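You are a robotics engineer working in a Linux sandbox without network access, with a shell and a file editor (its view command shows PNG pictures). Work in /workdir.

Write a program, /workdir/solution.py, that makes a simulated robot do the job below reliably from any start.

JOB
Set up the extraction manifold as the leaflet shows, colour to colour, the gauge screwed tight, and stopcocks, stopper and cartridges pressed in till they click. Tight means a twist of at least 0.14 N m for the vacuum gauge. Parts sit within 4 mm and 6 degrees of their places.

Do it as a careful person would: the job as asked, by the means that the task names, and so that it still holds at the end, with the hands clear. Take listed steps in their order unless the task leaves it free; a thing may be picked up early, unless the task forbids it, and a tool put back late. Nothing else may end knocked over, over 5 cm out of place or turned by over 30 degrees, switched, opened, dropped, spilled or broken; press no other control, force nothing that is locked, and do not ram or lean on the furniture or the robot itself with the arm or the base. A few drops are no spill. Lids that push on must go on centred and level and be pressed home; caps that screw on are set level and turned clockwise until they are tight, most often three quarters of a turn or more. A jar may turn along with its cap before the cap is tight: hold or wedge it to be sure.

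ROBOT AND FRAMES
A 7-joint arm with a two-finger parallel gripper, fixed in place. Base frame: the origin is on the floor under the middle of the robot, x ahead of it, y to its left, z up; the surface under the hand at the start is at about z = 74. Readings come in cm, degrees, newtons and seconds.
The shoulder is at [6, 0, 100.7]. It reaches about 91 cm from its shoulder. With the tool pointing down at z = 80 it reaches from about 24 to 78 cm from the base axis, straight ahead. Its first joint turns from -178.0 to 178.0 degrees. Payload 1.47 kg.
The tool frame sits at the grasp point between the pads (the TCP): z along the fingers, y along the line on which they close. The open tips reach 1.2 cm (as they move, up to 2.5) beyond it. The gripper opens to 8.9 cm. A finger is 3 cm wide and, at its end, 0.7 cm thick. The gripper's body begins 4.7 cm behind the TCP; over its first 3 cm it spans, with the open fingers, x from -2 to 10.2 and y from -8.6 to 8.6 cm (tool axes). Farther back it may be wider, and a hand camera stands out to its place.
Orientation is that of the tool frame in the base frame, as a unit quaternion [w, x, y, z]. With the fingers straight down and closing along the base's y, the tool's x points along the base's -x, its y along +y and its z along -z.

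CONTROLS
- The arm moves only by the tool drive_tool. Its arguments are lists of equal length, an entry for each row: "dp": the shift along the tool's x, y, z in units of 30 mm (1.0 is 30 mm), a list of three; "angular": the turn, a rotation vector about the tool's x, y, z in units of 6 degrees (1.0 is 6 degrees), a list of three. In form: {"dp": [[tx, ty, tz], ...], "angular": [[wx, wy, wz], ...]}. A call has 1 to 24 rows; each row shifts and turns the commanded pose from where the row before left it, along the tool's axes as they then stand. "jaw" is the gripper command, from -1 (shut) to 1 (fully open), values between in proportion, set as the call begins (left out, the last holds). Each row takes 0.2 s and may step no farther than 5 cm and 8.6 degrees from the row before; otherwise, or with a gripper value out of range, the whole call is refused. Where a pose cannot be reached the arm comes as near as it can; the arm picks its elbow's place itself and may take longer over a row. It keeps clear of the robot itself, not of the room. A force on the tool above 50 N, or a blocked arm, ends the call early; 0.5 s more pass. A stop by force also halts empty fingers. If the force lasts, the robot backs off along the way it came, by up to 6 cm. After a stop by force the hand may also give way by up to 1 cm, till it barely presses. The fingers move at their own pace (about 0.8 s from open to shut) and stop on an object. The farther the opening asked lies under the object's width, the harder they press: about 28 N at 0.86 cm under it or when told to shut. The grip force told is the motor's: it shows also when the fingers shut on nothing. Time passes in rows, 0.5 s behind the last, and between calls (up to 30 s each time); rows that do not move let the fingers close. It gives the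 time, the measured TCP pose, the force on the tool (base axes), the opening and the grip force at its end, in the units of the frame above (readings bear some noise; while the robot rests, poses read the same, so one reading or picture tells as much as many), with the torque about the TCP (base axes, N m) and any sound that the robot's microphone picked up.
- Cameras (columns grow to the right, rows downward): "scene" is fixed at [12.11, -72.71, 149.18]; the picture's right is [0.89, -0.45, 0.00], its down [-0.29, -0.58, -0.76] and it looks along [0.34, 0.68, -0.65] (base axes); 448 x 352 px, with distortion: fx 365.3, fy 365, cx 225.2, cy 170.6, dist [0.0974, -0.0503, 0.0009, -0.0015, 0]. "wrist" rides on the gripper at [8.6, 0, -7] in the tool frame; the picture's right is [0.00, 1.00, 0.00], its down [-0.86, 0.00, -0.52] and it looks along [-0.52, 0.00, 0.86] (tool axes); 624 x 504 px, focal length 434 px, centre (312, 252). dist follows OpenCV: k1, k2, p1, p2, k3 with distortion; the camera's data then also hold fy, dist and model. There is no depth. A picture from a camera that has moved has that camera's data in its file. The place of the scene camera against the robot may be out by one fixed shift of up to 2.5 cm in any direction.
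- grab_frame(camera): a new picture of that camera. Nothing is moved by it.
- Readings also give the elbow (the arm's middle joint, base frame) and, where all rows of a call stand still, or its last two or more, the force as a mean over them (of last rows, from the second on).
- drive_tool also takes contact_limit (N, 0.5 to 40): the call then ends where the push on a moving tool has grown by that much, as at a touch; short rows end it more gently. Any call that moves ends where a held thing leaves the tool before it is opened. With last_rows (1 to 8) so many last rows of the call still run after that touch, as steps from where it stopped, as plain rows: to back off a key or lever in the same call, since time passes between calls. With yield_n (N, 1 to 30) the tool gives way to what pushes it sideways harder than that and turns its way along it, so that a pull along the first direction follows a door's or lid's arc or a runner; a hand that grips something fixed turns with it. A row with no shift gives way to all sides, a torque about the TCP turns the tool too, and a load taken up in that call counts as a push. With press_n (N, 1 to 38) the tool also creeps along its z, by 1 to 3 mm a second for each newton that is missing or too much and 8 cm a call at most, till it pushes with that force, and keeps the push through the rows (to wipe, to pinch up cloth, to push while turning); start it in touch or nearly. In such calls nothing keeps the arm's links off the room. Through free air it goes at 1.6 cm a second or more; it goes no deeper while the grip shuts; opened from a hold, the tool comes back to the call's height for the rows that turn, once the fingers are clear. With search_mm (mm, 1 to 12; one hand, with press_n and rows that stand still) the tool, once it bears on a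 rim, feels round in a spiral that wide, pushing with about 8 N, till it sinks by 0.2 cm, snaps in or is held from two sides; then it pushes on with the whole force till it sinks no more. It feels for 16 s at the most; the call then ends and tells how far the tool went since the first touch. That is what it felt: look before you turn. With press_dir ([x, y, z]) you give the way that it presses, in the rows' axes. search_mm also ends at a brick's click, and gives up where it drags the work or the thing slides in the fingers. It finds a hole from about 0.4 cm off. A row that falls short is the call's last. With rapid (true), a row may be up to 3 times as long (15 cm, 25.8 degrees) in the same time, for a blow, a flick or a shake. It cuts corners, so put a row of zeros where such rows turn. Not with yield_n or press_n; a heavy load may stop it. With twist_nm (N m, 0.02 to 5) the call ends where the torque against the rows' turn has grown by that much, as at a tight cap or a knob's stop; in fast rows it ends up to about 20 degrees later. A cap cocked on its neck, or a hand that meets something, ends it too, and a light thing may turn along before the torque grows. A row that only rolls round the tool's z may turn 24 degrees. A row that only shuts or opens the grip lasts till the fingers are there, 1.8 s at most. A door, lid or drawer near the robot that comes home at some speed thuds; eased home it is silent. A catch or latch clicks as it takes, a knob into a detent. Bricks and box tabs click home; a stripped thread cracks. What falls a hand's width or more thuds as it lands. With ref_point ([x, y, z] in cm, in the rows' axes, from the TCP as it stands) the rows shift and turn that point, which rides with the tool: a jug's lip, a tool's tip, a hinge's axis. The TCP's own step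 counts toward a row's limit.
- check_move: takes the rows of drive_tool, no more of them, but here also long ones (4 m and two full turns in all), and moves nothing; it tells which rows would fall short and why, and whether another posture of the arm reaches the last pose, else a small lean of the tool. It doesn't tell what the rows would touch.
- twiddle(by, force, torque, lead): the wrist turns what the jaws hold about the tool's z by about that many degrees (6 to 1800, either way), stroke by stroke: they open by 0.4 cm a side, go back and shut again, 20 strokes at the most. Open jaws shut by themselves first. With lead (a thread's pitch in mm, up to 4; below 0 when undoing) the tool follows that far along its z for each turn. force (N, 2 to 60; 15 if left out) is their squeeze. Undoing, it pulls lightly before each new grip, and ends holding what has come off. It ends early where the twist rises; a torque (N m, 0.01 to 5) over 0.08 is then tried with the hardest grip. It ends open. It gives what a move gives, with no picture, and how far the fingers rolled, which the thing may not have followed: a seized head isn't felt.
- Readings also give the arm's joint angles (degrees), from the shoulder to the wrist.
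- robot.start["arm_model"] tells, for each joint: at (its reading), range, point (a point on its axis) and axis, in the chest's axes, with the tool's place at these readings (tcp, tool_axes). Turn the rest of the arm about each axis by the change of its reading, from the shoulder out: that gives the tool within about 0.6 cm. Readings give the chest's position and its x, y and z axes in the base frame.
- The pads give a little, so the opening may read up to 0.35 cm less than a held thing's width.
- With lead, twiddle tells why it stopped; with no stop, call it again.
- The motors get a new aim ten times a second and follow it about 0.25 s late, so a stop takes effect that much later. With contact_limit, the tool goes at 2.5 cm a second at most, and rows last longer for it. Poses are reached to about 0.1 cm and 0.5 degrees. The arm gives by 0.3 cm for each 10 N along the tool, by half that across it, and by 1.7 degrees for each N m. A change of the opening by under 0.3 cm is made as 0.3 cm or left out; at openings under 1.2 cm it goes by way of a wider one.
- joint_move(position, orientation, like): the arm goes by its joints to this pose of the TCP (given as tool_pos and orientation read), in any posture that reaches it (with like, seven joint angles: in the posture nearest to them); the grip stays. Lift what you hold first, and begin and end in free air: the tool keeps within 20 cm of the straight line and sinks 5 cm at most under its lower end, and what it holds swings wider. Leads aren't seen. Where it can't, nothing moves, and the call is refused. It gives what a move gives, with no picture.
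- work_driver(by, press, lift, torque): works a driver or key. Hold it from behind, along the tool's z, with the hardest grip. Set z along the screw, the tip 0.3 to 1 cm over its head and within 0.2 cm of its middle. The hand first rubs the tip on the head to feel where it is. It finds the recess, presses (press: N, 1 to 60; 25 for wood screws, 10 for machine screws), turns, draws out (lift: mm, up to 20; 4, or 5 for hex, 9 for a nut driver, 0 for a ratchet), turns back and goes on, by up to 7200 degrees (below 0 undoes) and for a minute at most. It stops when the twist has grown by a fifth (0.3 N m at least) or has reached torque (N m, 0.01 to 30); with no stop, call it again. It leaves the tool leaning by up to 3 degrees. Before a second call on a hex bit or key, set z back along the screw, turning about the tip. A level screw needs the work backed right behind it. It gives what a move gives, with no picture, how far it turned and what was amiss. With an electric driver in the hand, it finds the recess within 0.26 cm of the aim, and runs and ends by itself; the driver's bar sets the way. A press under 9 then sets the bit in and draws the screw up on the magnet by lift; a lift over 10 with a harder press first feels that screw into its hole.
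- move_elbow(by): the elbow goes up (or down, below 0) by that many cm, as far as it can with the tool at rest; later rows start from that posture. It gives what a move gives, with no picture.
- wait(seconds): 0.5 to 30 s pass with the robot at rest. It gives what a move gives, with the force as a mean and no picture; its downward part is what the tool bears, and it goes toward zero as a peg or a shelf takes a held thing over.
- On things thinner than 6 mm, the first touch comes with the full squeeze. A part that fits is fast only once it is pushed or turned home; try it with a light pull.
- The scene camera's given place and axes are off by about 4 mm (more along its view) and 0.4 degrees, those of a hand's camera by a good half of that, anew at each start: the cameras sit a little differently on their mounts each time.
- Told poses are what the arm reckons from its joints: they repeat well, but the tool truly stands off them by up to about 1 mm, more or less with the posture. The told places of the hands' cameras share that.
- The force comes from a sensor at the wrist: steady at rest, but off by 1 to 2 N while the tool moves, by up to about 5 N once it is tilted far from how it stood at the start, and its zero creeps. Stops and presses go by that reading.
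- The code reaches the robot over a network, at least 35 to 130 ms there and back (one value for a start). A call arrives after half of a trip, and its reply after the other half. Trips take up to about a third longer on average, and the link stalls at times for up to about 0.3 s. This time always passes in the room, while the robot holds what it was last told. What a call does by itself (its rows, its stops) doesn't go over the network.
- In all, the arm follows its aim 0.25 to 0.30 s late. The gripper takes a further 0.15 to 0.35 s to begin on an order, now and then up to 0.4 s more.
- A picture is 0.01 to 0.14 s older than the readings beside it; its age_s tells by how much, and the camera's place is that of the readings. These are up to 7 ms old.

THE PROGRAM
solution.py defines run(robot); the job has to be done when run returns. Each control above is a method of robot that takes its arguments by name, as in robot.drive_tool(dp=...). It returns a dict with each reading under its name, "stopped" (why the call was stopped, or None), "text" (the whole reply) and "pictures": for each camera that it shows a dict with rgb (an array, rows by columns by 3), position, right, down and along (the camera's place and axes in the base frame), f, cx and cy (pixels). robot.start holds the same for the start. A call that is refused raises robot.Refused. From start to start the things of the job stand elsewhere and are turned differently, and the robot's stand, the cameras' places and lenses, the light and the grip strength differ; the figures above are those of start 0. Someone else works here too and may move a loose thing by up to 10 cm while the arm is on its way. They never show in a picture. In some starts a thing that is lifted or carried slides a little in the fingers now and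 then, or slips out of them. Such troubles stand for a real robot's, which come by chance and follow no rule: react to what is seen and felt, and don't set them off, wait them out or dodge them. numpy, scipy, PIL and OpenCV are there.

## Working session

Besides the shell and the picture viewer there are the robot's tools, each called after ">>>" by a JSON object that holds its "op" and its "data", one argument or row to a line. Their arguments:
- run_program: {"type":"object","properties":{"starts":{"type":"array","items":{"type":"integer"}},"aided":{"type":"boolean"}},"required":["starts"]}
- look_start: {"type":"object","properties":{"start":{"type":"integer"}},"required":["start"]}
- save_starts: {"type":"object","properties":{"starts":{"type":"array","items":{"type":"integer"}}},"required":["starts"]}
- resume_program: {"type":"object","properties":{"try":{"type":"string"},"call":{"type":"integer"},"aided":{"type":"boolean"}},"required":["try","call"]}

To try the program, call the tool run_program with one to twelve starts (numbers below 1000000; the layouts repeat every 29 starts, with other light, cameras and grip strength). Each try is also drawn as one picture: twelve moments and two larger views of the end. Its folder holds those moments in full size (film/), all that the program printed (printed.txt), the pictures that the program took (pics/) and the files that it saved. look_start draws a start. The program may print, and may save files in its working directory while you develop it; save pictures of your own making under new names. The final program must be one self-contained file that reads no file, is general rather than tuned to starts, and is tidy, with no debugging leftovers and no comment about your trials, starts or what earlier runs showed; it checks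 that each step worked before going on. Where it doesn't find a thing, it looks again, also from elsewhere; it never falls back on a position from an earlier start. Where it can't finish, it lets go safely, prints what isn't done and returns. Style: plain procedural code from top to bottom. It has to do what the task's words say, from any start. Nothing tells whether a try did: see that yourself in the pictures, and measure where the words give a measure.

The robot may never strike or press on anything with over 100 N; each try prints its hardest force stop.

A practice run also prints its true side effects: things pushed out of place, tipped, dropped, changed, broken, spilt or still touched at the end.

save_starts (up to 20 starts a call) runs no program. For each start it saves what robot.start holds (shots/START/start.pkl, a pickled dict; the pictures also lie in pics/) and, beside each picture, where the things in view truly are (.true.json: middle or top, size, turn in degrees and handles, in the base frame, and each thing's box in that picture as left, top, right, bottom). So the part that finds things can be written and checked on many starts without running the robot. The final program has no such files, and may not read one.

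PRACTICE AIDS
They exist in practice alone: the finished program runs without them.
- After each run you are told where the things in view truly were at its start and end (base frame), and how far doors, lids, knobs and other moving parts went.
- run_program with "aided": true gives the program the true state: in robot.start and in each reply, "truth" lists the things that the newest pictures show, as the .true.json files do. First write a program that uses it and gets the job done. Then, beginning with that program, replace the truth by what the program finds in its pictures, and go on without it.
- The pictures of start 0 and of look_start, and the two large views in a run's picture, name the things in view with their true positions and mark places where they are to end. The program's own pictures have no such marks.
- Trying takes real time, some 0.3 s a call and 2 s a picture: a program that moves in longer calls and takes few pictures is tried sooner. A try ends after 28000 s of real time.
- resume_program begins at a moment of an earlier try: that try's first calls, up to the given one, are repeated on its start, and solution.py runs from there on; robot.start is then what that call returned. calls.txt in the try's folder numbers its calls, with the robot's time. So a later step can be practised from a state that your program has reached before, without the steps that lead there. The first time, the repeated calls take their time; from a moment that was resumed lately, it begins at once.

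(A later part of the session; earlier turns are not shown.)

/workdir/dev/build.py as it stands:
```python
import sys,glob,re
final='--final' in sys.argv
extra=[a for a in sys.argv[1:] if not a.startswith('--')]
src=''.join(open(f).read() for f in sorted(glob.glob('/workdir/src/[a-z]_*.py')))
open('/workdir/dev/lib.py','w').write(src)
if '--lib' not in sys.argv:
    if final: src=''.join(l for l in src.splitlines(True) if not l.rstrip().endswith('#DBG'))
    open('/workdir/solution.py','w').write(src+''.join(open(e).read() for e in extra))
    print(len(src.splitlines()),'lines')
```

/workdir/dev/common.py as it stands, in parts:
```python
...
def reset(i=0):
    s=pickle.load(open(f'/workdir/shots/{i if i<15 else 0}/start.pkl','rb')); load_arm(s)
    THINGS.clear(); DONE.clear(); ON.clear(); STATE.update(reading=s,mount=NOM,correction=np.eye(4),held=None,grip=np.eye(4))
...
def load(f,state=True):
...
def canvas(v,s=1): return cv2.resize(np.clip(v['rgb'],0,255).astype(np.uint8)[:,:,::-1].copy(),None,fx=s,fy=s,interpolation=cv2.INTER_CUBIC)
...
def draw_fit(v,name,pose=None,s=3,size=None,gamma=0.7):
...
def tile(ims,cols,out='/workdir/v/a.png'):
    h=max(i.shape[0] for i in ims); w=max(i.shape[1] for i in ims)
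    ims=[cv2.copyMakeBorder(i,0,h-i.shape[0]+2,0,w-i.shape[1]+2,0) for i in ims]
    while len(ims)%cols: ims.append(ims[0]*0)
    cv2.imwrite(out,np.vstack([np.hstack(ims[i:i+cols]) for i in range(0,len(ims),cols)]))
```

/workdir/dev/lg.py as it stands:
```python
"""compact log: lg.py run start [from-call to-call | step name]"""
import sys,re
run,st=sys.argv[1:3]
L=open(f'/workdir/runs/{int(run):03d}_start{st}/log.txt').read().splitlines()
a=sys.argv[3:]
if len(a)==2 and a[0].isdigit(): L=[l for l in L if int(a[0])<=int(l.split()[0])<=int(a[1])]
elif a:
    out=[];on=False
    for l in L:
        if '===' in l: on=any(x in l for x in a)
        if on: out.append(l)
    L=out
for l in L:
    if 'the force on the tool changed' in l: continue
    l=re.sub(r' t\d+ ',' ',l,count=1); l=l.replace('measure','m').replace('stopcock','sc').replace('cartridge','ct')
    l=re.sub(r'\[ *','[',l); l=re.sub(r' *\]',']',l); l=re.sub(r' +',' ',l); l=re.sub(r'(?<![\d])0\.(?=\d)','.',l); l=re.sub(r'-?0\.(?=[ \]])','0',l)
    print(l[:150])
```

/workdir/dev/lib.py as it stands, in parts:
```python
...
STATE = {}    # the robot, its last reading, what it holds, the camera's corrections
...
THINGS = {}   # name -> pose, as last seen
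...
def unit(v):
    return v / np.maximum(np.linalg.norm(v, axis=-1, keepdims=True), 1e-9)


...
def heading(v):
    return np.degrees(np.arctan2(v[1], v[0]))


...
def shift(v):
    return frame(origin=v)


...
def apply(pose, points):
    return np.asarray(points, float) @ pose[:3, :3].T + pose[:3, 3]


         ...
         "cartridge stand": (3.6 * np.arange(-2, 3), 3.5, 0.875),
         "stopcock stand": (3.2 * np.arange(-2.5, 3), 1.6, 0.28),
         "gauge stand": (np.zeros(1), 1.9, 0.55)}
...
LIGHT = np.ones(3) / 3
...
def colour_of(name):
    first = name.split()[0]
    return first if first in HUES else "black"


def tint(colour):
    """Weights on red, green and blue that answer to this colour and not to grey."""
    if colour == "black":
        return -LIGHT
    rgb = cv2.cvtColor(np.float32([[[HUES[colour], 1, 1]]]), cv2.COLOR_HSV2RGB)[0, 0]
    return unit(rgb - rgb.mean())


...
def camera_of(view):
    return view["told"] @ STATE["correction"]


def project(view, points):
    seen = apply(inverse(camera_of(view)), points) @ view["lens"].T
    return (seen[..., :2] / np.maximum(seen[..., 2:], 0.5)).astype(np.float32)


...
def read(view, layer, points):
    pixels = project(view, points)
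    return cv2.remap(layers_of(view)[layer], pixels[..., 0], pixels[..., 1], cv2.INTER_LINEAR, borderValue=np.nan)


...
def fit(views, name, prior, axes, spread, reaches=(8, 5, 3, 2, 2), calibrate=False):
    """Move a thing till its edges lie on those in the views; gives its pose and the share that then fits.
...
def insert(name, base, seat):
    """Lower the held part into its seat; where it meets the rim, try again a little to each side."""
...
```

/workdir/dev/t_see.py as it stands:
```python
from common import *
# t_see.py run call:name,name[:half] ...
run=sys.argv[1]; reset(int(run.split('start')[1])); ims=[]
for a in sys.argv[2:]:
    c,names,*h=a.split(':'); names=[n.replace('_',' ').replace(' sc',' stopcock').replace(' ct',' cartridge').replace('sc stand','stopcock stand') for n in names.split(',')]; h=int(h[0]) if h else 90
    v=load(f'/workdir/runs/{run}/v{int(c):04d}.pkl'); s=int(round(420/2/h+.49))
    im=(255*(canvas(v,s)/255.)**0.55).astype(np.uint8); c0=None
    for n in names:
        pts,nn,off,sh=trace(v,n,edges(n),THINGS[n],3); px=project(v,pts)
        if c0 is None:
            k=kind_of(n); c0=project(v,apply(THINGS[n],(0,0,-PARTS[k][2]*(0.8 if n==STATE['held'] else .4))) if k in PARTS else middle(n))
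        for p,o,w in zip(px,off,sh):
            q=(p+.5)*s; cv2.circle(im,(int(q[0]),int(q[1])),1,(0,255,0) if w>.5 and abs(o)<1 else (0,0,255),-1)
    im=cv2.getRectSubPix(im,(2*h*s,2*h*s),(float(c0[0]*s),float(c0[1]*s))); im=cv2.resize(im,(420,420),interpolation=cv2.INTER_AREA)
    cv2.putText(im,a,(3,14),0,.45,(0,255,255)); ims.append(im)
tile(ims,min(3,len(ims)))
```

```bash
cd /workdir; python dev/lg.py 15 9 | grep -E "hop|TROUBLE|seated|===|calibrate|snap|refused|twiddle" | awk '{printf "%s | ", $0} /seated|TROUBLE/{print ""}' | sed 's/hop //g; s/drive_tool: None heard//g; s/refused it found no way there; nothing moved/REF/g' | cut -c1-700
```

```text
57 calibrate .94 [45.99 -28.48 73.97] [.02 -.01 -.13] | 57 === gauge | 82 (0, 0) h-.01 off [0 -.05] | 83 twiddle 990.0 | 84 twiddle: the twist at the wrist rose to the torque asked for heard None F[.6, -.5, .2] at [52.0, -9.76, 86.41] | 84 twiddle 1077.0 | 87 seated gauge [-.13 -.02 -.39] [0 0 -75.3] | 
87 === rack | 120 (0, 0) h2.03 off [.03 .07] | 127 (1, 0) h2.08 off [.27 -.09] | 133 (-1, 0) h12.29 off [-.32 -.02] | 139 (0, 1) h12.33 off [-.03 .33] | 145 (0, -1) h12.00 off [.06 -.34] | 151 (2, 0) h12.29 off [.62 .03] | 157 (-2, 0) h11.70 off [-.74 .01] | 161 (1, 1) h12.22 off [-.43 .14] | 167 (-1, -1) h12.27 off [-.28 -.25] | 173 (1, -1) h12.37 off [.29 -.23] | 179 (-1, 1) h12.14 off [-.34 .38] | 185 (3, 0) h12.11 off [.89 .02] | 191 (-3, 0) h11.98 off [-.93 .01] | 193 TROUBLE rack: the rack would not go into the tank | 
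233 (0, 0) h-.11 off [-.12 -.02] | 237 seated rack [.01 -.11 -.15] [-.3 0 0] | 
237 === red tube | 273 (0, 0) h5.13 off [-.08 .05] | 280 (1, 0) h.21 off [-.11 .19] | 285 seated red tube [.04 .1 -.01] [.1 0 -.1] | 
285 === yellow tube | 314 (0, 0) h5.13 off [.03 0] | 318 (1, 0) h5.16 off [-.04 .31] | 324 (-1, 0) h5.04 off [-.02 -.23] | 330 (0, 1) h4.75 off [-.07 -.01] | 337 (0, -1) h-.00 off [.16 .05] | 341 seated yellow tube [-.12 -.09 .01] [.1 -.1 -.3] | 
341 === green tube | 375 (0, 0) h-.02 off [-.03 .07] | 379 seated green tube [.04 .04 -.02] [.1 -.3 -.2] | 
379 === blue tube | 410 (0, 0) h5.11 off [.06 .05] | 416 (1, 0) h5.10 off [.01 .25] | 422 (-1, 0) h4.85 off [.05 -.19] | 428 (0, 1) h5.09 off [-.22 .08] | 433 (0, -1) h5.02 off [.18 0] | 438 (2, 0) h5.28 off [.08 .44] | 444 (-2, 0) h5.06 off [-.08 -.46] | 448 (1, 1) h5.28 off [-.2 .13] | 455 (-1, -1) h-.06 off [.22 -.24] | 459 seated blue tube [-.29 -.15 -.05] [-.1 0 .3] | 
459 === purple tube | 488 (0, 0) h-.04 off [-.01 -.02] | 492 seated purple tube [.03 -.01 -.04] [.1 -.1 .4] | 
492 === lid | 524 (0, 0) h2.37 off [.03 .12] | 530 (1, 0) h2.55 off [.37 -.03] | 535 (-1, 0) h.29 off [-.19 .09] | 540 seated lid [-.01 -.16 .01] [-.6 -.1 0] | 
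540 === stopper | 589 (0, 0) h.09 off [-.02 -.01] | 592  snap F[-1.1, .0, 22.7] at [54.21, -1.46, 91.22] | 597 seated stopper [0 .12 -.13] [.6 .2 .2] | 
597 === red sc | 639 REF | 652 (0, 0) h1.11 off [-.02 .02] | 658 (1, 0) h1.14 off [.1 -.17] | 664 (-1, 0) h1.12 off [-.19 .2] | 670 (0, 1) h1.10 off [.12 .09] | 676 (0, -1) h1.13 off [-.25 -.12] | 681 (2, 0) h1.09 off [.2 -.27] | 687 (-2, 0) h1.11 off [-.29 .35] | 693 (1, 1) h1.08 off [.24 -.07] | 699 (-1, -1) h.34 off [-.22 .07] | 728 (0, 0) h.03 off [-.01 .03] | 730  snap F[.4, -.3, 17.4] at [52.13, 16.0, 94.01] | 735 seated red sc [.11 .02 -.14] [.1 .2 1.9] | 
735 === yellow sc | 780 (0, 0) h.67 off [.03 .03] | 786 (1, 0) h.69 off [.1 -.04] | 791 (-1, 0) h.69 off [-.1 .12] | 797 (0, 1) h.67 off [.09 .14] | 803 (0, -1) h.71 off [-.09 -.1] | 808 (2, 0) h.69 off [.22 -.14] | 814 (-2, 0) h-.09 off [-.28 .25] | 846 (0, 0) h.04 off [-.04 .01] | 848  snap F[-1.0, -.3, 17.7] at [52.13, 12.95, 93.87] | 853 seated yellow sc [.06 .02 -.1] [-.3 .3 -.3] | 
853 === green sc | 906 (0, 0) h.51 off [.04 -.06] | 912 (1, 0) h.48 off [.18 -.12] | 917 (-1, 0) h.50 off [-.06 .04] | 921 (0, 1) h.47 off [.1 .1] | 927 (0, -1) h.51 off [0 -.2] | 932 (2, 0) h.49 off [.39 -.25] | 936 (-2, 0) h.47 off [-.17 .14] | 942 (1, 1) h.51 off [.25 .04] | 948 (-1, -1) h.49 off [-.14 -.08] | 952 (1, -1) h.52 off [.11 -.27] | 958 (-1, 1) h.47 off [-.01 .21] | 963 (3, 0) h.51 off [.47 -.32] | 967 (-3, 0) h-.26 off [-.34 .17] | 996 (0, 0) h.45 off [-.04 .03] | 999  snap F[-.8, -.4, 18.9] at [51.96, 9.99, 93.73] | 1004 seated green sc [.18 -.02 -.18] [-.1 .3 .5] | 
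1004 === blue sc | 1047 (0, 0) h.80 off [.01 -.04] | 1053 (1, 0) h.79 off [.09 -.13] | 1057 (-1, 0) h.77 off [-.1 .1] | 1063 (0, 1) h.75 off [.11 .13] | 1067 (0, -1) h.81 off [-.18 -.07] | 1073 (2, 0) h.78 off [.21 -.23] | 1077 (-2, 0) h-.00 off [-.25 .25] | 1105 (0, 0) h.10 off [0 .04] | 1106  snap F[.8, -.5, 10.8] at [52.09, 4.99, 93.81] | 1111 seated blue sc [.02 .01 -.01] [-.2 -.1 -.6] | 
1111 === purple sc | 1127 REF | 1164 (0, 0) h.70 off [.07 -.02] | 1170 (1, 0) h.71 off [.15 -.13] | 1174 (-1, 0) h.70 off [-.07 .01] | 1180 (0, 1) h.68 off [.13 .13] | 1185 (0, -1) h.72 off [-.06 -.17] | 1189 (2, 0) h.72 off [.31 -.31] | 1195 (-2, 0) h-.06 off [-.19 .08] | 1222 TROUBLE purple sc: the purple sc slipped out of the fingers | 
1300 TROUBLE purple sc: the purple sc is not to be found | 
1377 TROUBLE purple sc: the purple sc is not to be found | 
1454 TROUBLE purple sc: the purple sc is not to be found | 
1531 TROUBLE purple sc: the purple sc is not to be found | 
1608 TROUBLE purple sc: the purple sc is not to be found | 
```

```bash
cd /workdir; python dev/lg.py 15 0 "yellow cartridge" | grep -v "press 5" | grep -vE "m yellow ct .[89]" | awk '/hop/{printf "%s%s%s ", $3,$4,$5; next} {print}' | cut -c1-330 | head -60; python dev/lg.py 15 0 1214 1290 | grep "press 5"; python dev/lg.py 15 9 1195 1240
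```

```text
1482 === yellow ct
1487 plan yellow ct -> None cost 12.3 hold .4 w1.6 pitch 0 head 0 seat [41.4 31.4 75.1] 9
1495 gap 1.55 for 1.56
1509 plan yellow ct -> yellow sc cost 2.0 hold .5 w1.6 pitch 60 head 0 seat [0 0 6.6] 180
1519 gap 1.45 for 1.56
1521 refused it found no way there; nothing moved
1529 m yellow ct .50 d[.02 .01 .02] r[0 -.4 -.1] at [56.92 22.84 100.98]
1529 m lid .78 d[.03 -.01 .02] r[-.1 0 .2] at [56.82 17.42 84.07]
1529 m yellow sc .59 d[.09 .02 .05] r[0 -.1 4.7] at [56.92 22.94 92.04]
(0,0)h.89 (1,0)h.82 (-1,0)h.74 (0,1)h.79 (0,-1)h.84 (2,0)h.83 (-2,0)h.84 (1,1)h.84 (-1,-1)h.87 (1,-1)h.83 (-1,1)h.86 (3,0)h.82 (-3,0)h.81 1603 TROUBLE yellow ct: the yellow ct would not go into the yellow sc
1615 plan yellow ct -> yellow sc cost 1.5 hold .0 w1.6 pitch 60 head 0 seat [0 0 6.6] 180
1621 touch .00
1625 gap 1.45 for 1.56
1635 m yellow ct .48 d[.02 0 .01] r[.1 -.4 .1] at [57.03 22.9 100.99]
1635 m lid .79 d[.01 .07 0] r[-.1 0 -.1] at [56.83 17.49 84.07]
1635 m yellow sc .58 d[-.01 .01 0] r[0 -.1 2.] at [56.94 23.02 92.03]
(0,0)h.87 (1,0)h.85 (-1,0)h.75 (0,1)h.82 (0,-1)h.83 (2,0)h.84 (-2,0)h.72 (1,1)h.69 (-1,-1)h.65 (1,-1)h.70 (-1,1)h.69 (3,0)h.73 (-3,0)h.68 1709 TROUBLE yellow ct: the yellow ct would not go into the yellow sc
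1721 plan yellow ct -> yellow sc cost 1.5 hold .0 w1.6 pitch 60 head 0 seat [0 0 6.6] 180
1730 gap 1.45 for 1.56
1739 m yellow ct .50 d[0 .01 -.02] r[0 -.3 0] at [57.05 23.05 100.96]
1739 m lid .76 d[.11 .11 .03] r[0 0 .1] at [56.94 17.59 84.1]
1739 m yellow sc .64 d[.01 -.06 .03] r[0 -.1 -.4] at [57.06 23.08 92.09]
(0,0)h.61 (1,0)h.71 (-1,0)h.74 (0,1)h.75 (0,-1)h.73 (2,0)h.74 (-2,0)h.75 (1,1)h.74 (-1,-1)h.68 (1,-1)h.73 (-1,1)h.74 (3,0)h.73 (-3,0)h.77 1814 TROUBLE yellow ct: the yellow ct would not go into the yellow sc
1826 plan yellow ct -> yellow sc cost 1.4 hold .0 w1.6 pitch 60 head 0 seat [0 0 6.6] 180
1832 touch .02
1834 gap 1.45 for 1.56
1843 m yellow ct .48 d[.01 .01 .1] r[.1 0 0] at [57.2 23.02 101.11]
1843 m lid .78 d[-.05 -.02 .01] r[0 0 .2] at [56.89 17.57 84.11]
1843 m yellow sc .60 d[-.02 0 -.01] r[0 0 .5] at [56.97 23.07 92.09]
(0,0)h.74 (1,0)h.73 (-1,0)h.74 (0,1)h.68 (0,-1)h.70 (2,0)h.76 (-2,0)h.72 (1,1)h.76 (-1,-1)h.71 (1,-1)h.71 (-1,1)h.71 (3,0)h.71 (-3,0)h.70 1918 TROUBLE yellow ct: the yellow ct would not go into the yellow sc
1930 plan yellow ct -> yellow sc cost 1.5 hold .0 w1.6 pitch 60 head 0 seat [0 0 6.6] 180
1936 touch .02
1939 gap 1.45 for 1.56
1949 m yellow ct .50 d[.01 .02 -.02] r[-.1 -.5 -.2] at [57.09 23.06 100.96]
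1949 m lid .77 d[.13 -.03 .01] r[0 0 -.2] at [57.01 17.54 84.12]
1949 m yellow sc .64 d[0 -.01 -.01] r[0 -.1 1.6] at [57.11 23.03 92.09]
(0,0)h.63 (1,0)h.75 (-1,0)h.74 (0,1)h.72 (0,-1)h.78 (2,0)h.76 (-2,0)h.75 (1,1)h.81 (-1,-1)h.77 (1,-1)h.81 (-1,1)h.74 (3,0)h.74 (-3,0)h.74 2024 TROUBLE yellow ct: the yellow ct would not go into the yellow sc
2036 plan yellow ct -> yellow sc cost 1.5 hold .0 w1.6 pitch 60 head 0 seat [0 0 6.6] 180
2046 gap 1.45 for 1.56
2055 m yellow ct .48 d[.01 .02 .12] r[-.1 -1. -.3] at [57.14 23.05 101.15]
2055 m lid .77 d[-.04 -.05 -.01] r[0 0 .1] at [56.98 17.49 84.11]
2055 m yellow sc .63 d[0 .03 -.02] r[0 -.1 -1.7] at [57.07 23.02 92.06]
(0,0)h.80 (1,0)h.65 (-1,0)h.76 (0,1)h.80 (0,-1)h.71 (2,0)h.76 (-2,0)h.74 (1,1)h.72 (-1,-1)h.74 (1,-1)h.75 (-1,1)h.75 (3,0)h.75 (-3,0)h.74 2125 TROUBLE yellow ct: the yellow ct would not go into the yellow sc
1218 press 5 F[.0, .4, 4.6] at [57.04 25.91 99.32]
1224 press 5 F[-1.5, -1.3, 4.9] at [57.12 26.07 99.33]
1230 press 5 F[-.5, .5, 5.9] at [56.97 25.78 99.5]
1236 press 5 F[-.1, .6, 4.8] at [56.84 26. 99.49]
1242 press 5 F[-.3, 1.4, 3.6] at [57.15 26.01 99.36]
1248 press 5 F[1.2, -1.1, 4.4] at [57.07 26.16 99.35]
1253 press 5 F[.0, .1, 5.6] at [57. 25.65 99.52]
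1259 press 5 F[1.5, -.8, 3.8] at [57.05 26.12 99.36]
1265 press 5 F[.3, .6, 4.6] at [57.17 25.76 99.51]
1271 press 5 F[.0, .4, 4.8] at [57.26 26. 99.51]
1277 press 5 F[-.2, .2, 4.5] at [56.92 25.82 99.51]
1281 press 5 F[.6, .6, 4.8] at [57.18 26.39 99.51]
1287 press 5 F[-.8, .0, 5.7] at [56.96 25.39 99.5]
1195 hop (-2, 0) h-.06 off [-.19 .08]
1199 m purple sc .68 d[.08 -.11 -.09] r[0 .1 -6.9] at [45.6 -23.76 78.54]
1204 m purple sc .73 d[.12 -.06 .06] r[0 0 -1.5] at [45.72 -23.83 78.59]
1204 plan purple sc -> lid cost 3.2 hold .6 w1.2 pitch 0 head 180 seat [5.5 0 8.1] -90
1208 m purple sc .73 d[-.05 -.03 .03] r[0 0 -3.5] at [45.67 -23.85 78.62]
1211 gap 1.23 for 1.2
1220 m purple sc .47 d[-.02 0 .16] r[-.1 2. -.5] at [51.98 2.01 94.47]
1220 m lid .91 d[.01 0 .02] r[-.1 0 .1] at [51.81 7.55 84.01]
1222 drive_tool: stopped in row 1: the held thing left the tool; the commande heard None F[2.0, -.3, -.6] at [51.99, 2.07, 94.84]
1222 TROUBLE purple sc: the purple sc slipped out of the fingers
1228 m purple sc .00 d[0 0 0] r[0 0 0] at [51.88 2.05 75.]
1228 searching purple sc None
1231 searching purple sc 11
```

```bash
cd /workdir; sed 's/drive_tool: stopped in row \([0-9]*\): the force on.*heard None/STOP\1/' runs/015_start0/log.txt | awk '$1>=1422 && $1<=1482' | cut -c1-110; tail -25 runs/011_start0/printed.txt | cut -c1-200; sed 's/drive_tool: stopped in row \([0-9]*\): the force on.*heard None/STOP\1/' runs/015_start0/log.txt | awk '$1>=1635 && $1<=1709' | grep press | cut -c1-110
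```

```text
1422 t2371 measure red cartridge 0.37 d[0.03 0.01 0.1 ] r[ 0.1 -1.5  0.3] at [ 56.97  25.97 101.1 ]
1422 t2371 measure lid 0.99 d[-0.04 -0.06  0.02] r[ 0.   0.  -0.1] at [56.79 17.43 84.05]
1422 t2371 measure red stopcock 0.54 d[0.01 0.   0.01] r[0.  0.  0.6] at [56.91 25.91 92.07]
1424 t2375 STOP12 F[0.1, -1.2, -0.1] at [58.52, 25.02, 97.89]
1424 t2375 hop (0, 0) h0.67 off [0.01 0.04]
1425 t2377 press 5 F[-0.6, -1.9, 5.6] at [57.08 25.88 99.39]
1430 t2382 STOP10 F[-0.2, -1.2, -0.7] at [58.68, 24.96, 97.94]
1430 t2382 hop (1, 0) h0.71 off [ 0.17 -0.11]
1431 t2384 press 5 F[2.6, -1.0, 4.0] at [57.31 25.82 99.21]
1436 t2391 STOP12 F[-0.1, -1.2, -0.3] at [58.4, 25.09, 97.89]
1436 t2391 hop (-1, 0) h0.66 off [-0.1   0.07]
1437 t2392 press 5 F[-0.7, -2.0, 5.3] at [56.95 25.96 99.38]
1442 t2398 STOP12 F[-0.2, -1.3, -0.1] at [58.57, 25.15, 97.89]
1442 t2398 hop (0, 1) h0.67 off [0.09 0.17]
1443 t2400 press 5 F[-0.8, -1.8, 5.5] at [57.11 26.   99.38]
1448 t2406 STOP12 F[0.0, -1.0, -0.1] at [58.4, 24.83, 97.9]
1448 t2406 hop (0, -1) h0.67 off [-0.07 -0.15]
1449 t2408 press 5 F[-0.9, -1.9, 5.5] at [56.94 25.68 99.38]
1452 t2412 STOP10 F[-1.2, -0.6, -0.2] at [58.76, 24.85, 97.94]
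1452 t2412 hop (2, 0) h0.71 off [ 0.3  -0.16]
1453 t2414 press 5 F[-0.7, -1.3, 3.8] at [57.27 25.74 99.2 ]
1458 t2421 STOP11 F[-0.1, -1.2, 0.1] at [58.23, 25.16, 97.91]
1458 t2421 hop (-2, 0) h0.67 off [-0.22  0.16]
1459 t2422 press 5 F[-0.9, -1.9, 5.7] at [56.78 26.03 99.39]
1462 t2427 STOP12 F[-0.1, -1.3, -0.2] at [58.77, 25.14, 97.92]
1462 t2427 hop (1, 1) h0.69 off [0.31 0.13]
1463 t2428 press 5 F[-0.7, -2.1, 5.5] at [57.32 26.   99.39]
1468 t2436 STOP16 F[-0.1, -1.1, -0.2] at [58.25, 25.01, 97.71]
1468 t2436 hop (-1, -1) h0.48 off [-0.21  0.  ]
1469 t2437 press 5 F[-0.7, -1.8, 5.6] at [56.79 25.88 99.18]
1474 t2445 STOP16 F[0.0, 0.0, -0.2] at [58.54, 24.91, 97.68]
1474 t2445 hop (1, -1) h0.45 off [ 0.08 -0.08]
1475 t2446 press 5 F[-0.1, 0.6, 4.2] at [57.08 25.78 99.05]
1476 t2448 press 12 F[-1.7, -0.4, 11.1] at [57.09 25.77 98.76]
1477 t2450 drive_tool: None heard snap F[-2.4, -1.0, 17.7] at [58.55, 24.91, 96.89]
1477 t2450 press 18 F[-2.4, -1.0, 17.7] at [57.09 25.77 98.38]
1478 t2451 press 2 F[0.3, 1.5, 1.4] at [57.07 25.8  98.39]
1482 t2457 measure red cartridge 0.84 d[-0.29  0.13  0.17] r[-0.  -0.1 -1.8] at [56.78 25.92 98.56]
1482 t2457 seated red cartridge [-0.09  0.23 -0.16] [-0.2 -0.5 -1.8]
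1482 t2457 === yellow cartridge
down t 693.8 [51.5, -18.81, 78.57] F [0.3, -0.6, -0.1] T [0.08, 0.04, 0.0] gap 2.05 27.9  
tip [-0.02649324 -0.02543827 -0.6061261 ]
{'name': 'green stopcock', 'centre': [50.8, -17.0, 76.7], 'size': [1.2, 2.0, 3.8], 'yaw': -83.0, 'tilt': 0, 'foot_top_z': [74.8, 78.6]}
grip t 708.1 [51.08, -16.93, 80.53] F [-0.3, -0.4, 0.1] T [0.05, -0.04, 0.0] gap 1.2 27.9  
{'name': 'manifold lid', 'centre': [56.7, 16.8, 87.3], 'size': [24.5, 10.5, 6.6], 'yaw': -95.0, 'tilt': 0, 'foot_top_z': [84.0, 90.6]}
down t 725.9 [56.93, 19.27, 94.06] F [-0.4, -0.5, 2.1] T [0.06, -0.04, 0.0] gap 1.2 28.2  
press 6 t 743.4 [57.18, 19.41, 93.88] F [-3.9, -4.1, 7.9] T [-0.08, 0.11, 0.01] gap 1.15 28.1  {'the tool went since the first touch': [0.24, 0.14, -0.17]}
press 12 t 745.2 [57.18, 19.39, 93.87] F [-0.9, -1.6, 11.9] T [0.02, -0.01, 0.0] gap 1.15 27.6  
press 18 t 747.1 [57.13, 19.36, 93.79] F [-3.0, -2.7, 17.8] T [0.02, 0.07, 0.03] gap 1.15 28.3  {'heard': 'snap'}
press 24 t 748.9 [57.12, 19.34, 93.67] F [-2.5, -1.5, 22.5] T [-0.01, 0.06, 0.01] gap 1.15 27.8  
press 30 t 750.7 [57.08, 19.34, 93.55] F [-2.6, -1.9, 29.3] T [0.05, 0.07, 0.06] gap 1.15 28.0  
{'name': 'green stopcock', 'centre': [56.8, 19.4, 90.1], 'size': [1.2, 2.0, 3.8], 'yaw': -117.0, 'tilt': 0, 'foot_top_z': [88.2, 92.0]}
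down t 784.3 [53.04, 45.02, 76.62] F [-0.1, -0.6, 0.3] T [0.08, 0.0, 0.01] gap 1.55 28.0 stopped in row 12: the force on the tool 
down t 800.7 [52.35, 45.59, 78.13] F [1.6, 2.0, 2.0] T [-0.03, 0.35, -0.32] gap 2.95 0.0 stopped in row 4: the force on the tool  {'the wrist leant on something, up to 8 N': ''}
red0 2.9 60 b -25.0 apex [ 1.16 -0.13  1.52] gaps 0.0 0.0
down t 820.8 [60.95, -21.44, 80.43] F [0.4, -0.1, 0.3] T [0.0, 0.07, 0.02] gap 0.0 22.4  
down t 822.9 [60.96, -21.47, 80.34] F [0.6, -0.2, 0.9] T [-0.01, 0.05, 0.03] gap 0.0 22.2 stopped in row 7: the force on the tool  
tip [ 0.05100135  0.03332053 -1.95223099]
{'name': 'red extraction cartridge', 'centre': [53.3, 44.8, 74.9], 'size': [2.1, 2.1, 7.4], 'yaw': -30.0, 'tilt': 88, 'foot_top_z': [73.4, 76.3]}
down t 850.4 [53.23, 44.98, 78.07] F [-0.4, -0.9, 1.8] T [0.07, 0.03, 0.0] gap 1.25 28.2 stopped in row 2: the force on the tool  
down t 868.1 [51.73, 43.31, 76.56] F [1.2, 0.3, 1.7] T [-0.14, 0.18, 0.12] gap 3.0 0.0 stopped in row 12: the force on the tool 
stp0 0.5 60 b 55 apex [-0.09  0.01 -0.08] gaps 1.48 1.48
down t 886.8 [51.72, -17.88, 78.63] F [0.3, -1.4, 1.1] T [0.2, 0.05, -0.02] gap 1.52 28.4 stopped in row 5: the force on the tool  
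tip [-0.03195321  0.95120402 -0.51590745]
{'name': 'blanking stopper', 'centre': [46.3, 51.0, 74.6], 'size': [1.2, 1.2, 2.7], 'yaw': 147.0, 'tilt': 90, 'foot_top_z': [74.0, 75.3]}
1640 t2711 press 5 F[-1.5, -1.7, 4.1] at [57.11 22.9  99.37]
1646 t2719 press 5 F[0.5, 0.5, 4.3] at [57.06 22.8  99.35]
1651 t2726 press 5 F[-1.0, -2.3, 4.6] at [57.14 22.98 99.36]
1657 t2732 press 5 F[-1.8, -1.9, 4.7] at [57.19 23.03 99.34]
1663 t2740 press 5 F[-1.4, -1.8, 6.0] at [56.93 22.97 99.52]
1667 t2745 press 5 F[-1.3, -1.6, 6.0] at [57.07 22.65 99.52]
1673 t2753 press 5 F[-1.2, -1.7, 6.0] at [57.03 23.26 99.4 ]
1679 t2762 press 5 F[-1.6, -1.7, 5.9] at [57.28 22.85 99.37]
1685 t2771 press 5 F[1.7, -2.0, 3.7] at [56.99 23.06 99.22]
1690 t2778 press 5 F[-1.2, -1.7, 6.0] at [56.94 22.75 99.38]
1696 t2786 press 5 F[-1.3, -1.3, 3.2] at [57.16 23.06 99.22]
1702 t2793 press 5 F[-1.3, -2.0, 5.9] at [57.19 22.44 99.4 ]
1708 t2801 press 5 F[-1.4, -1.7, 6.0] at [56.95 23.4  99.36]
```

```bash
cd /workdir/dev; cat > t_crop.py <<'E'
from common import *
# t_crop.py run call:name:z:half ...   raw zoom around a point of a thing
run=sys.argv[1]; reset(int(run.split('start')[1])); ims=[]
for a in sys.argv[2:]:
    c,n,z,h=a.split(':'); n=n.replace('_',' ').replace(' sc',' stopcock').replace(' ct',' cartridge').replace('sc stand','stopcock stand'); h=int(h)
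    v=load(f'/workdir/runs/{run}/v{int(c):04d}.pkl')
    c0=project(v,apply(THINGS[n],eval(z) if ',' in z else (0,0,float(z))))
    im=cv2.getRectSubPix(canvas(v),(2*h,2*h),(float(c0[0]),float(c0[1]))).astype(np.float32)
    im=(255*np.clip(im/np.percentile(im,99.5),0,1)**0.7).astype(np.uint8); im=cv2.resize(im,(310,310),interpolation=cv2.INTER_CUBIC)
    cv2.putText(im,a,(3,14),0,.45,(0,255,255)); ims.append(im)
tile(ims,min(4,len(ims)))
E
ls /workdir/runs/015_start0/v*.pkl | tail -42 | xargs -n1 basename | tr '\n' ' '; python t_crop.py 015_start0 1319:red_sc:0:30 1319:red_ct:-7:30 1422:red_ct:-7:30 1190:red_ct:-7:30 849:lid:-5.5,0,5:25 849:red_sc:0:30 787:yellow_sc:-3.5:30 566:stopper:-2.3:30
```

```text
v1190.pkl v1202.pkl v1205.pkl v1208.pkl v1211.pkl v1214.pkl v1300.pkl v1304.pkl v1316.pkl v1319.pkl v1403.pkl v1407.pkl v1419.pkl v1422.pkl v1482.pkl v1487.pkl v1492.pkl v1509.pkl v1513.pkl v1526.pkl v1529.pkl v1615.pkl v1619.pkl v1632.pkl v1635.pkl v1721.pkl v1725.pkl v1736.pkl v1739.pkl v1826.pkl v1830.pkl v1840.pkl v1843.pkl v1930.pkl v1934.pkl v1946.pkl v1949.pkl v2036.pkl v2040.pkl v2052.pkl v2055.pkl v2138.pkl 
```

View /workdir/v/a.png

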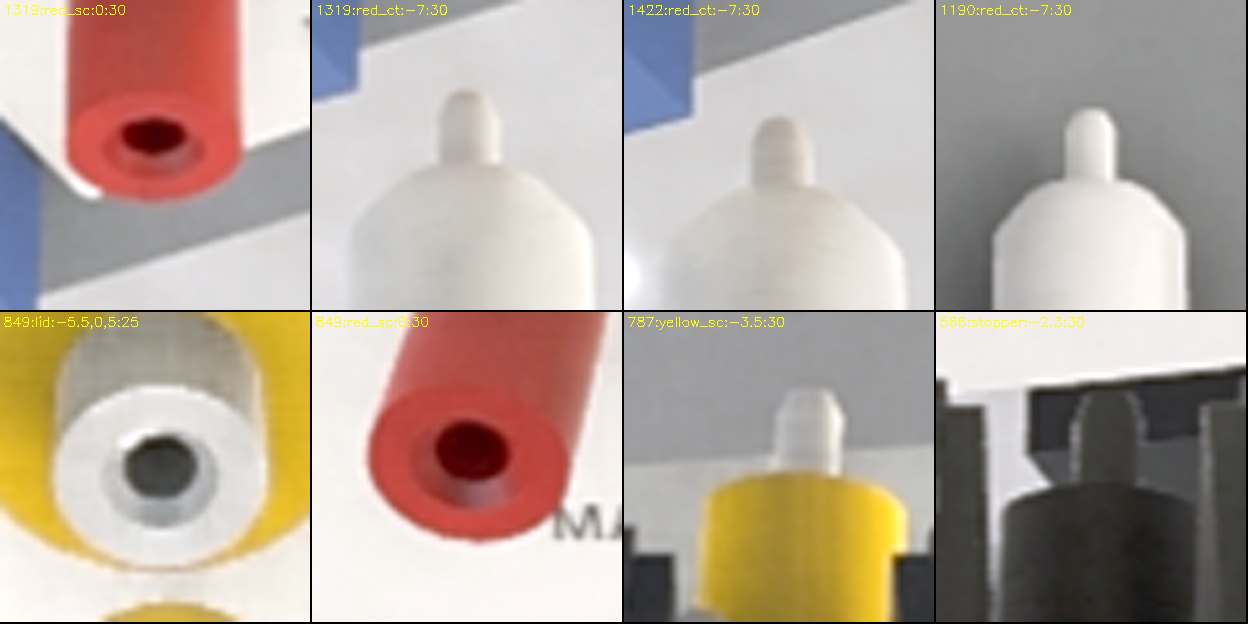

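```bash
cd /workdir/dev; cat > t_held.py <<'E'
from common import *
import re
ims=[]
for run in sys.argv[1:]:
    reset(int(run.split('start')[1]))
    L=open(f'/workdir/runs/{run}/log.txt').read().splitlines()
    for i,l in enumerate(L):
        if re.search(r'measure stopcock stand',l) and re.search(r'measure \w+ stopcock \d',L[i-1]) and L[i-1].split()[0]==l.split()[0]:
            c=int(l.split()[0]); v=load(f'/workdir/runs/{run}/v{c:04d}.pkl'); n=STATE['held']
            if not n: continue
            pose=THINGS[n]; cam=camera_of(v)
            aside=unit(np.cross(v['tool'][:3,1],pose[:3,2])); aside*=np.sign(aside@(cam[:3,3]-pose[:3,3]))
            axes=np.array([aside,np.cross(pose[:3,2],aside),pose[:3,2]]).T
            paint=tint(colour_of(n)); here=np.eye(4)
            lib.edges=lambda name:[("rod",here,(-3.1,0,.6),paint),("sides",here,(-3.6,-3.25,.2),LIGHT),("rod",here,(-3.85,-3.8,.13),LIGHT)]
            res=[fit([v],n,pose@shift(Z*s),axes,(.06,.1,.4,4,5,.01)) for s in (0,-.3,.3)]
            f,sh=max(res,key=lambda r:r[1])
            tip=lambda p:apply(p,(0,0,-3.85))
            hops=[x for x in L[i:i+60] if ' hop ' in x]; last=next(x for x in hops if float(x.split(' h')[2].split()[0])<.38)
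            off=np.array([float(t) for t in last.split('[')[1].strip(']').split()]+[0])
            print(c,n,round(sh,2),'top',((f-pose)[:3,3]@axes).round(2),'tip',((tip(f)-tip(pose))@axes).round(2),'needed',(-off@axes).round(2),'h0',hops[0].split(' h')[2].split()[0], 'tilt',(pose[:3,2]@axes).round(3),np.degrees(np.arcsin(aside[2])).round(1))
            ims.append(draw_fit(v,n,f,4,300,.5))
tile(ims,5)
E
python t_held.py 015_start0 015_start9
```

```text
669 red stopcock 0.56 top [-0.01  0.02  0.  ] tip [ 0.05 -0.14  0.01] needed [ 0.17 -0.03 -0.  ] h0 0.66 tilt [ 0. -0.  1.] 0.3
787 yellow stopcock 0.52 top [-0.01 -0.03 -0.  ] tip [ 0.03 -0.12 -0.  ] needed [ 0.46 -0.01 -0.  ] h0 0.64 tilt [0. 0. 1.] 0.1
909 green stopcock 0.42 top [-0.02  0.04 -0.06] tip [-0.27 -0.22 -0.04] needed [-0.01 -0.15  0.  ] h0 0.71 tilt [-0.  0.  1.] 0.3
1004 blue stopcock 0.55 top [-0.01  0.04 -0.03] tip [ 0.06 -0.18 -0.02] needed [ 0.4   0.02 -0.  ] h0 0.69 tilt [ 0. -0.  1.] 0.0
1122 purple stopcock 0.53 top [-0.02  0.05 -0.12] tip [-0.35 -0.18 -0.1 ] needed [-0.03  0.05  0.  ] h0 -0.01 tilt [-0.  0.  1.] -0.0
649 red stopcock 0.52 top [-0.01  0.05 -0.5 ] tip [ 0.08  0.33 -0.49] needed [0.19 0.14 0.  ] h0 1.11 tilt [-0.  0.  1.] -0.3
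777 yellow stopcock 0.62 top [-0.    0.01 -0.04] tip [ 0.16 -0.09 -0.04] needed [ 0.37 -0.03  0.  ] h0 0.67 tilt [0. 0. 1.] -0.0
902 green stopcock 0.51 top [-0.01  0.05  0.13] tip [ 0.2  -0.08  0.14] needed [ 0.38  0.04 -0.  ] h0 0.51 tilt [-0.  0.  1.] -0.0
1045 blue stopcock 0.59 top [-0.    0.04 -0.15] tip [ 0.09  0.04 -0.15] needed [0.35 0.04 0.  ] h0 0.80 tilt [ 0. -0.  1.] -0.5
1160 purple stopcock 0.5 top [-0.    0.04 -0.06] tip [ 0.02 -0.14 -0.06] needed [ 0.2   0.04 -0.  ] h0 0.70 tilt [ 0. -0.  1.] 0.1
```

View /workdir/v/a.png

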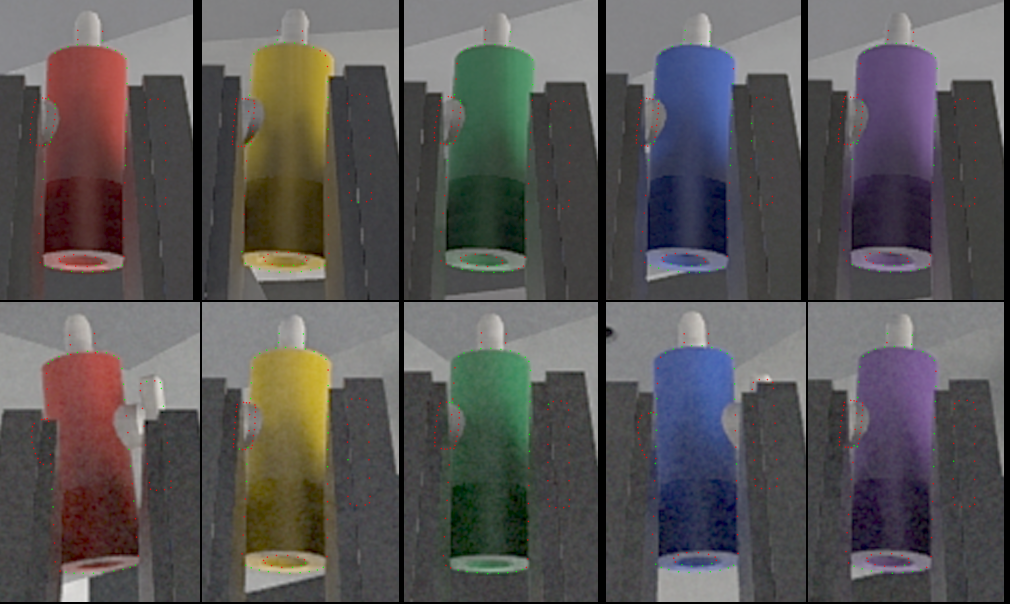

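```bash
cd /workdir/dev; sed -i 's/(.06,.1,.4,4,5,.01)/(.6,.1,.4,4,5,.01)/; s/for s in (0,-.3,.3)\]/for s in (0,-.3,.3)]+[fit([v],n,shift(aside*.4)@pose@shift(Z*s),axes,(.6,.1,.4,4,5,.01)) for s in (0,-.3,.3)]/' t_held.py; python t_held.py 015_start0 015_start9 | cut -c1-120; cat > /tmp/x.py <<'E'
import sys; sys.path.insert(0,'/workdir/dev')
from common import *
reset(0)
for c in (771,784,787,826,830,834):
    v=load(f'/workdir/runs/015_start0/v{c:04d}.pkl'); print(c,'tool',v['tool'][:3,3].round(2),v['tool'][:3,2].round(2),'cam',camera_of(v)[:3,3].round(2),'thing',THINGS['yellow stopcock'][:3,3].round(2),THINGS['stopcock stand'][:3,3].round(2),heading(THINGS['stopcock stand'][:3,0]).round(1), 'grip',STATE['grip'][:3,3].round(2),STATE['grip'][:3,2].round(2))
E
python /tmp/x.py; python t_see.py 015_start0 771:yellow_sc:80 784:sc_stand,yellow_sc:200 826:yellow_sc,sc_stand:70
```

```text
669 red stopcock 0.66 top [-0.2  0.   0. ] tip [ 0.25 -0.1   0.03] needed [ 0.17 -0.03 -0.  ] h0 0.66 tilt [ 0. -0.  1.]
787 yellow stopcock 0.53 top [-0.12 -0.01 -0.02] tip [ 0.05 -0.14 -0.02] needed [ 0.46 -0.01 -0.  ] h0 0.64 tilt [0. 0. 
909 green stopcock 0.49 top [-0.24  0.06 -0.05] tip [-0.1  -0.21 -0.04] needed [-0.01 -0.15  0.  ] h0 0.71 tilt [-0.  0.
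1004 blue stopcock 0.55 top [-0.14  0.06 -0.06] tip [ 0.06 -0.2  -0.04] needed [ 0.4   0.02 -0.  ] h0 0.69 tilt [ 0. -0.
1122 purple stopcock 0.55 top [-0.29  0.03 -0.13] tip [-0.26 -0.15 -0.12] needed [-0.03  0.05  0.  ] h0 -0.01 tilt [-0. 
649 red stopcock 0.55 top [-0.05  0.03 -0.49] tip [ 0.19  0.35 -0.47] needed [0.19 0.14 0.  ] h0 1.11 tilt [-0.  0.  1.]
777 yellow stopcock 0.62 top [-0.04  0.02 -0.05] tip [ 0.16 -0.09 -0.04] needed [ 0.37 -0.03  0.  ] h0 0.67 tilt [0. 0. 
902 green stopcock 0.58 top [-0.16  0.    0.13] tip [ 0.39 -0.03  0.17] needed [ 0.38  0.04 -0.  ] h0 0.51 tilt [-0.  0.
1045 blue stopcock 0.6 top [-0.16  0.01 -0.17] tip [ 0.21  0.08 -0.15] needed [0.35 0.04 0.  ] h0 0.80 tilt [ 0. -0.  1.
1160 purple stopcock 0.51 top [-0.11  0.04 -0.07] tip [ 0.09 -0.15 -0.06] needed [ 0.2   0.04 -0.  ] h0 0.70 tilt [ 0. -
771 tool [ 39.24 -24.67  81.75] [ 0.86 -0.07 -0.5 ] cam [ 37.53 -24.52  92.35] thing [ 40.18 -24.74  74.55] [ 51.03 -18.51  74.  ] -90.1 grip [-2.02 -0.    2.06] [-1.    0.    0.05]
784 tool [ 49.48 -19.94  85.6 ] [-0.39  0.06 -0.92] cam [ 59.71 -21.35  88.53] thing [ 47.41 -19.65  84.44] [ 51.03 -18.51  74.  ] -90.1 grip [-1.46  0.    1.89] [-0.4  -0.   -0.92]
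787 tool [ 53.08 -20.43  82.11] [-0.39  0.05 -0.92] cam [ 63.32 -21.75  85.03] thing [ 51.01 -20.16  80.95] [ 51.03 -18.51  74.  ] -90.1 grip [-1.46  0.    1.89] [-0.4  -0.   -0.92]
826 tool [ 52.64 -20.28  84.69] [-0.4   0.06 -0.91] cam [ 62.9  -21.6   87.53] thing [ 50.61 -20.11  78.56] [ 51.04 -18.54  73.98] -90.0 grip [-1.46  0.    1.89] [-0.4  -0.   -0.92]
830 tool [ 42.51 -23.48  82.83] [ 0.77  0.29 -0.57] cam [ 41.75 -23.75  93.53] thing [ 50.9  -20.2   78.52] [ 51.04 -18.54  73.98] -90.0 grip [-1.46  0.    1.89] [-0.4  -0.   -0.92]
834 tool [ 51.07 -20.19  85.39] [ 0.  0. -1.] cam [ 54.83 -12.78  92.18] thing [ 51.11 -20.19  78.59] [ 51.04 -18.54  73.98] -90.0 grip [-1.46  0.    1.89] [-0.4  -0.   -0.92]
```

View /workdir/v/a.png

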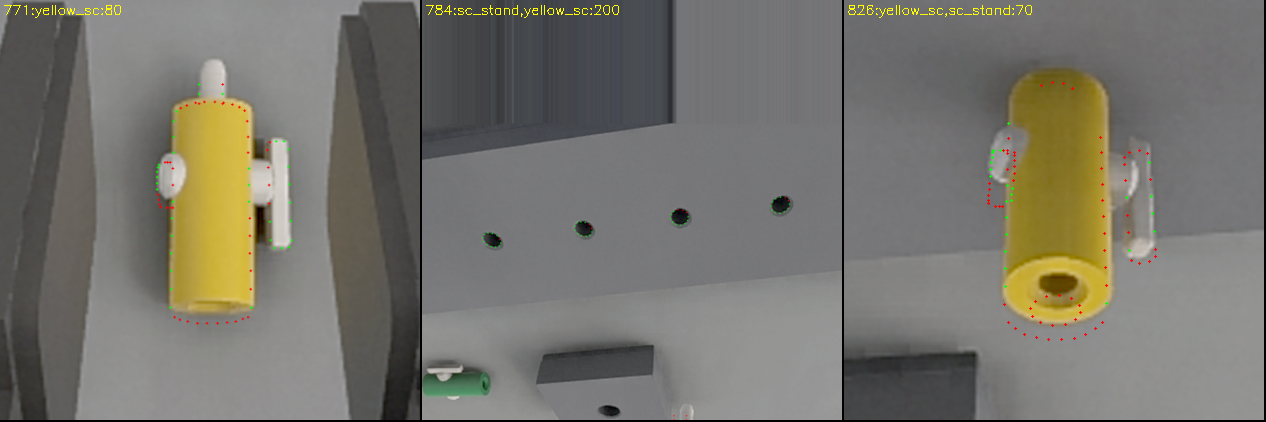

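```bash
cd /workdir; cat dev/t_size.py; python - <<'E'
import json,glob
for i in range(15):
    for f in sorted(glob.glob(f'/workdir/shots/{i}/pics/*scene*.true.json')):
        t=json.load(open(f)); t=t if isinstance(t,list) else t.get('things',t)
        print(i,' '.join(f"{o['name'].split()[0][0]}{o['name'].split()[-1][:2]}:{o['centre'][2]:.1f}/{o.get('tilt')}" for o in t if any(k in o['name'] for k in ('stopcock','cartridge','stopper','gauge')) and 'stand' not in o['name']))
E
```

```text
from common import *
np.set_printoptions(linewidth=200,suppress=True)
names=sys.argv[1].split(',')
for n in names:
  rows=[];zs=[]
  for i in (0,1,3,4,7,9,10,12):
    run=f'013_start{i}'; reset(i); m=marks(run)
    vs=views(run,0)
    THINGS.update(pickle.load(open(f'/tmp/things{i}.pkl','rb')))
    THINGS['stopcock stand'],STATE['correction']=pickle.load(open(f'/tmp/cal{i}.pkl','rb'))
    def good(v):
        u=project(v,middle(n)); return 40<u[0]<584 and 40<u[1]<400 and np.linalg.norm(camera_of(v)[:3,3]-middle(n))<42 and not v['hidden'][int(u[1]),int(u[0])]
    vs=[v for v in vs if good(v)]
    if not vs: continue
    if kind_of(n)=='stopcock': THINGS[n]=handle_side(vs,n,THINGS[n])
    P=THINGS[n]
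    if n=='tank':
        E=lib.edges; lib.edges=lambda n:E(n)[:3]
        P,sh=fit(vs,n,P,np.eye(3),np.array((2,2,.3,.1,.1,8)),(12,8,5,3,2,2)); lib.edges=E
    axes,spread=(turn(Z,heading(P[:3,2]))[:3,:3],(.5,.5,.5,15,5,10)) if kind_of(n) in PARTS and lying(n) else (np.eye(3),(.5,.5,.5,.3,.3,3))
    P2,sh=fit(vs,n,P,axes,np.array(spread,float))
    row=[]
    for e in edges(n):
        o=[];w=[]
        for v in vs:
            pts,nn,off,s=trace(v,n,[e],P2,3)
            o+=list(off*np.linalg.norm(pts-camera_of(v)[:3,3],axis=1)/434); w+=list(s)
        o=np.array(o);w=np.array(w)
        row.append((np.median(o[w>.5]) if (w>.5).any() else np.nan, w.mean() if len(w) else np.nan))
    rows.append(row); zs.append((i,len(vs),round(sh,2),*P2[:3,3].round(2),round(np.degrees(np.arcsin(P2[2,2])) if lying(n) else heading(P2[:3,0]),1)))
  print(n); 
  for z in zs: print('   ',*z)
  r=np.array(rows); print('  off',np.nanmedian(r[...,0],0).round(3)); print('  sharp',np.nanmedian(r[...,1],0).round(2))
0 rst:74.7/90 rca:74.9/87 yst:74.5/90 yca:74.9/87 gst:74.5/90 gca:74.9/87 bst:74.5/90 bca:74.9/87 pst:74.5/90
1 rst:74.7/90 rca:74.9/87 yst:74.5/90 yca:74.9/87 gst:74.5/90 gca:74.8/90 bst:74.5/90 bca:74.9/87 pst:74.5/90
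2 rst:74.7/90 rca:74.9/87 yst:74.5/90 yca:74.9/87 gst:74.5/90 gca:74.9/87 bst:74.7/90 bca:74.9/87 pst:74.5/90
3 rst:74.7/90 rca:74.9/87 yst:74.5/90 yca:74.9/87 gst:74.5/90 gca:74.9/87 bst:74.5/90 bca:74.9/87 pst:74.5/90
4 rst:74.7/90 rca:74.9/87 yst:74.5/90 yca:75.5/96 gst:74.5/90 gca:74.9/87 bst:74.5/90 bca:74.9/87 pca:74.9/87
5 rst:74.7/90 rca:74.9/87 yst:74.5/90 yca:75.4/96 gst:74.5/90 gca:74.9/87 bst:74.5/90 bca:74.9/87 pst:74.5/90
6 rst:74.7/90 rca:74.9/87 yst:74.5/90 yca:74.9/87 gst:74.5/90 gca:74.9/87 bst:74.7/90 bca:74.9/87 pst:74.5/90
7 rst:74.7/90 rca:74.9/87 yst:74.7/90 yca:74.9/87 gst:74.5/90 gca:74.9/87 bst:74.5/90 bca:74.9/87 pst:74.5/90
8 rst:74.7/90 rca:74.7/92 yst:74.7/90 yca:74.9/87 gst:74.5/90 gca:74.9/87 bst:74.7/90 bca:74.9/87 pst:74.5/90
9 rst:74.7/90 rca:74.9/88 yst:74.5/90 yca:74.9/87 gst:74.5/90 gca:74.9/87 bst:74.7/90 bca:74.9/87 pst:74.5/90
10 rst:74.7/90 rca:74.9/87 yst:74.5/90 yca:74.9/87 gst:74.5/90 gca:74.9/87 bst:74.5/90 bca:74.9/87 pst:74.5/90
11 rst:74.7/90 rca:74.9/87 yst:74.5/90 yca:74.9/87 gst:74.5/90 gca:74.9/87 bst:74.7/90 bca:74.9/87 pst:74.5/90
12 rst:74.5/90 rca:74.9/87 yst:74.5/90 yca:74.9/87 gca:74.9/87 bst:74.5/90 bca:74.9/87 pst:74.5/90 pca:74.9/87
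13 rst:74.7/90 rca:74.9/87 yst:74.5/90 yca:74.9/87 gst:74.5/90 gca:74.9/87 bst:74.5/90 bca:74.9/87 pst:74.5/90
14 rst:74.7/90 rca:74.9/87 yst:74.5/90 yca:74.9/87 gst:74.5/90 gca:74.9/87 bst:74.5/90 bca:74.9/87 pst:74.5/90
```

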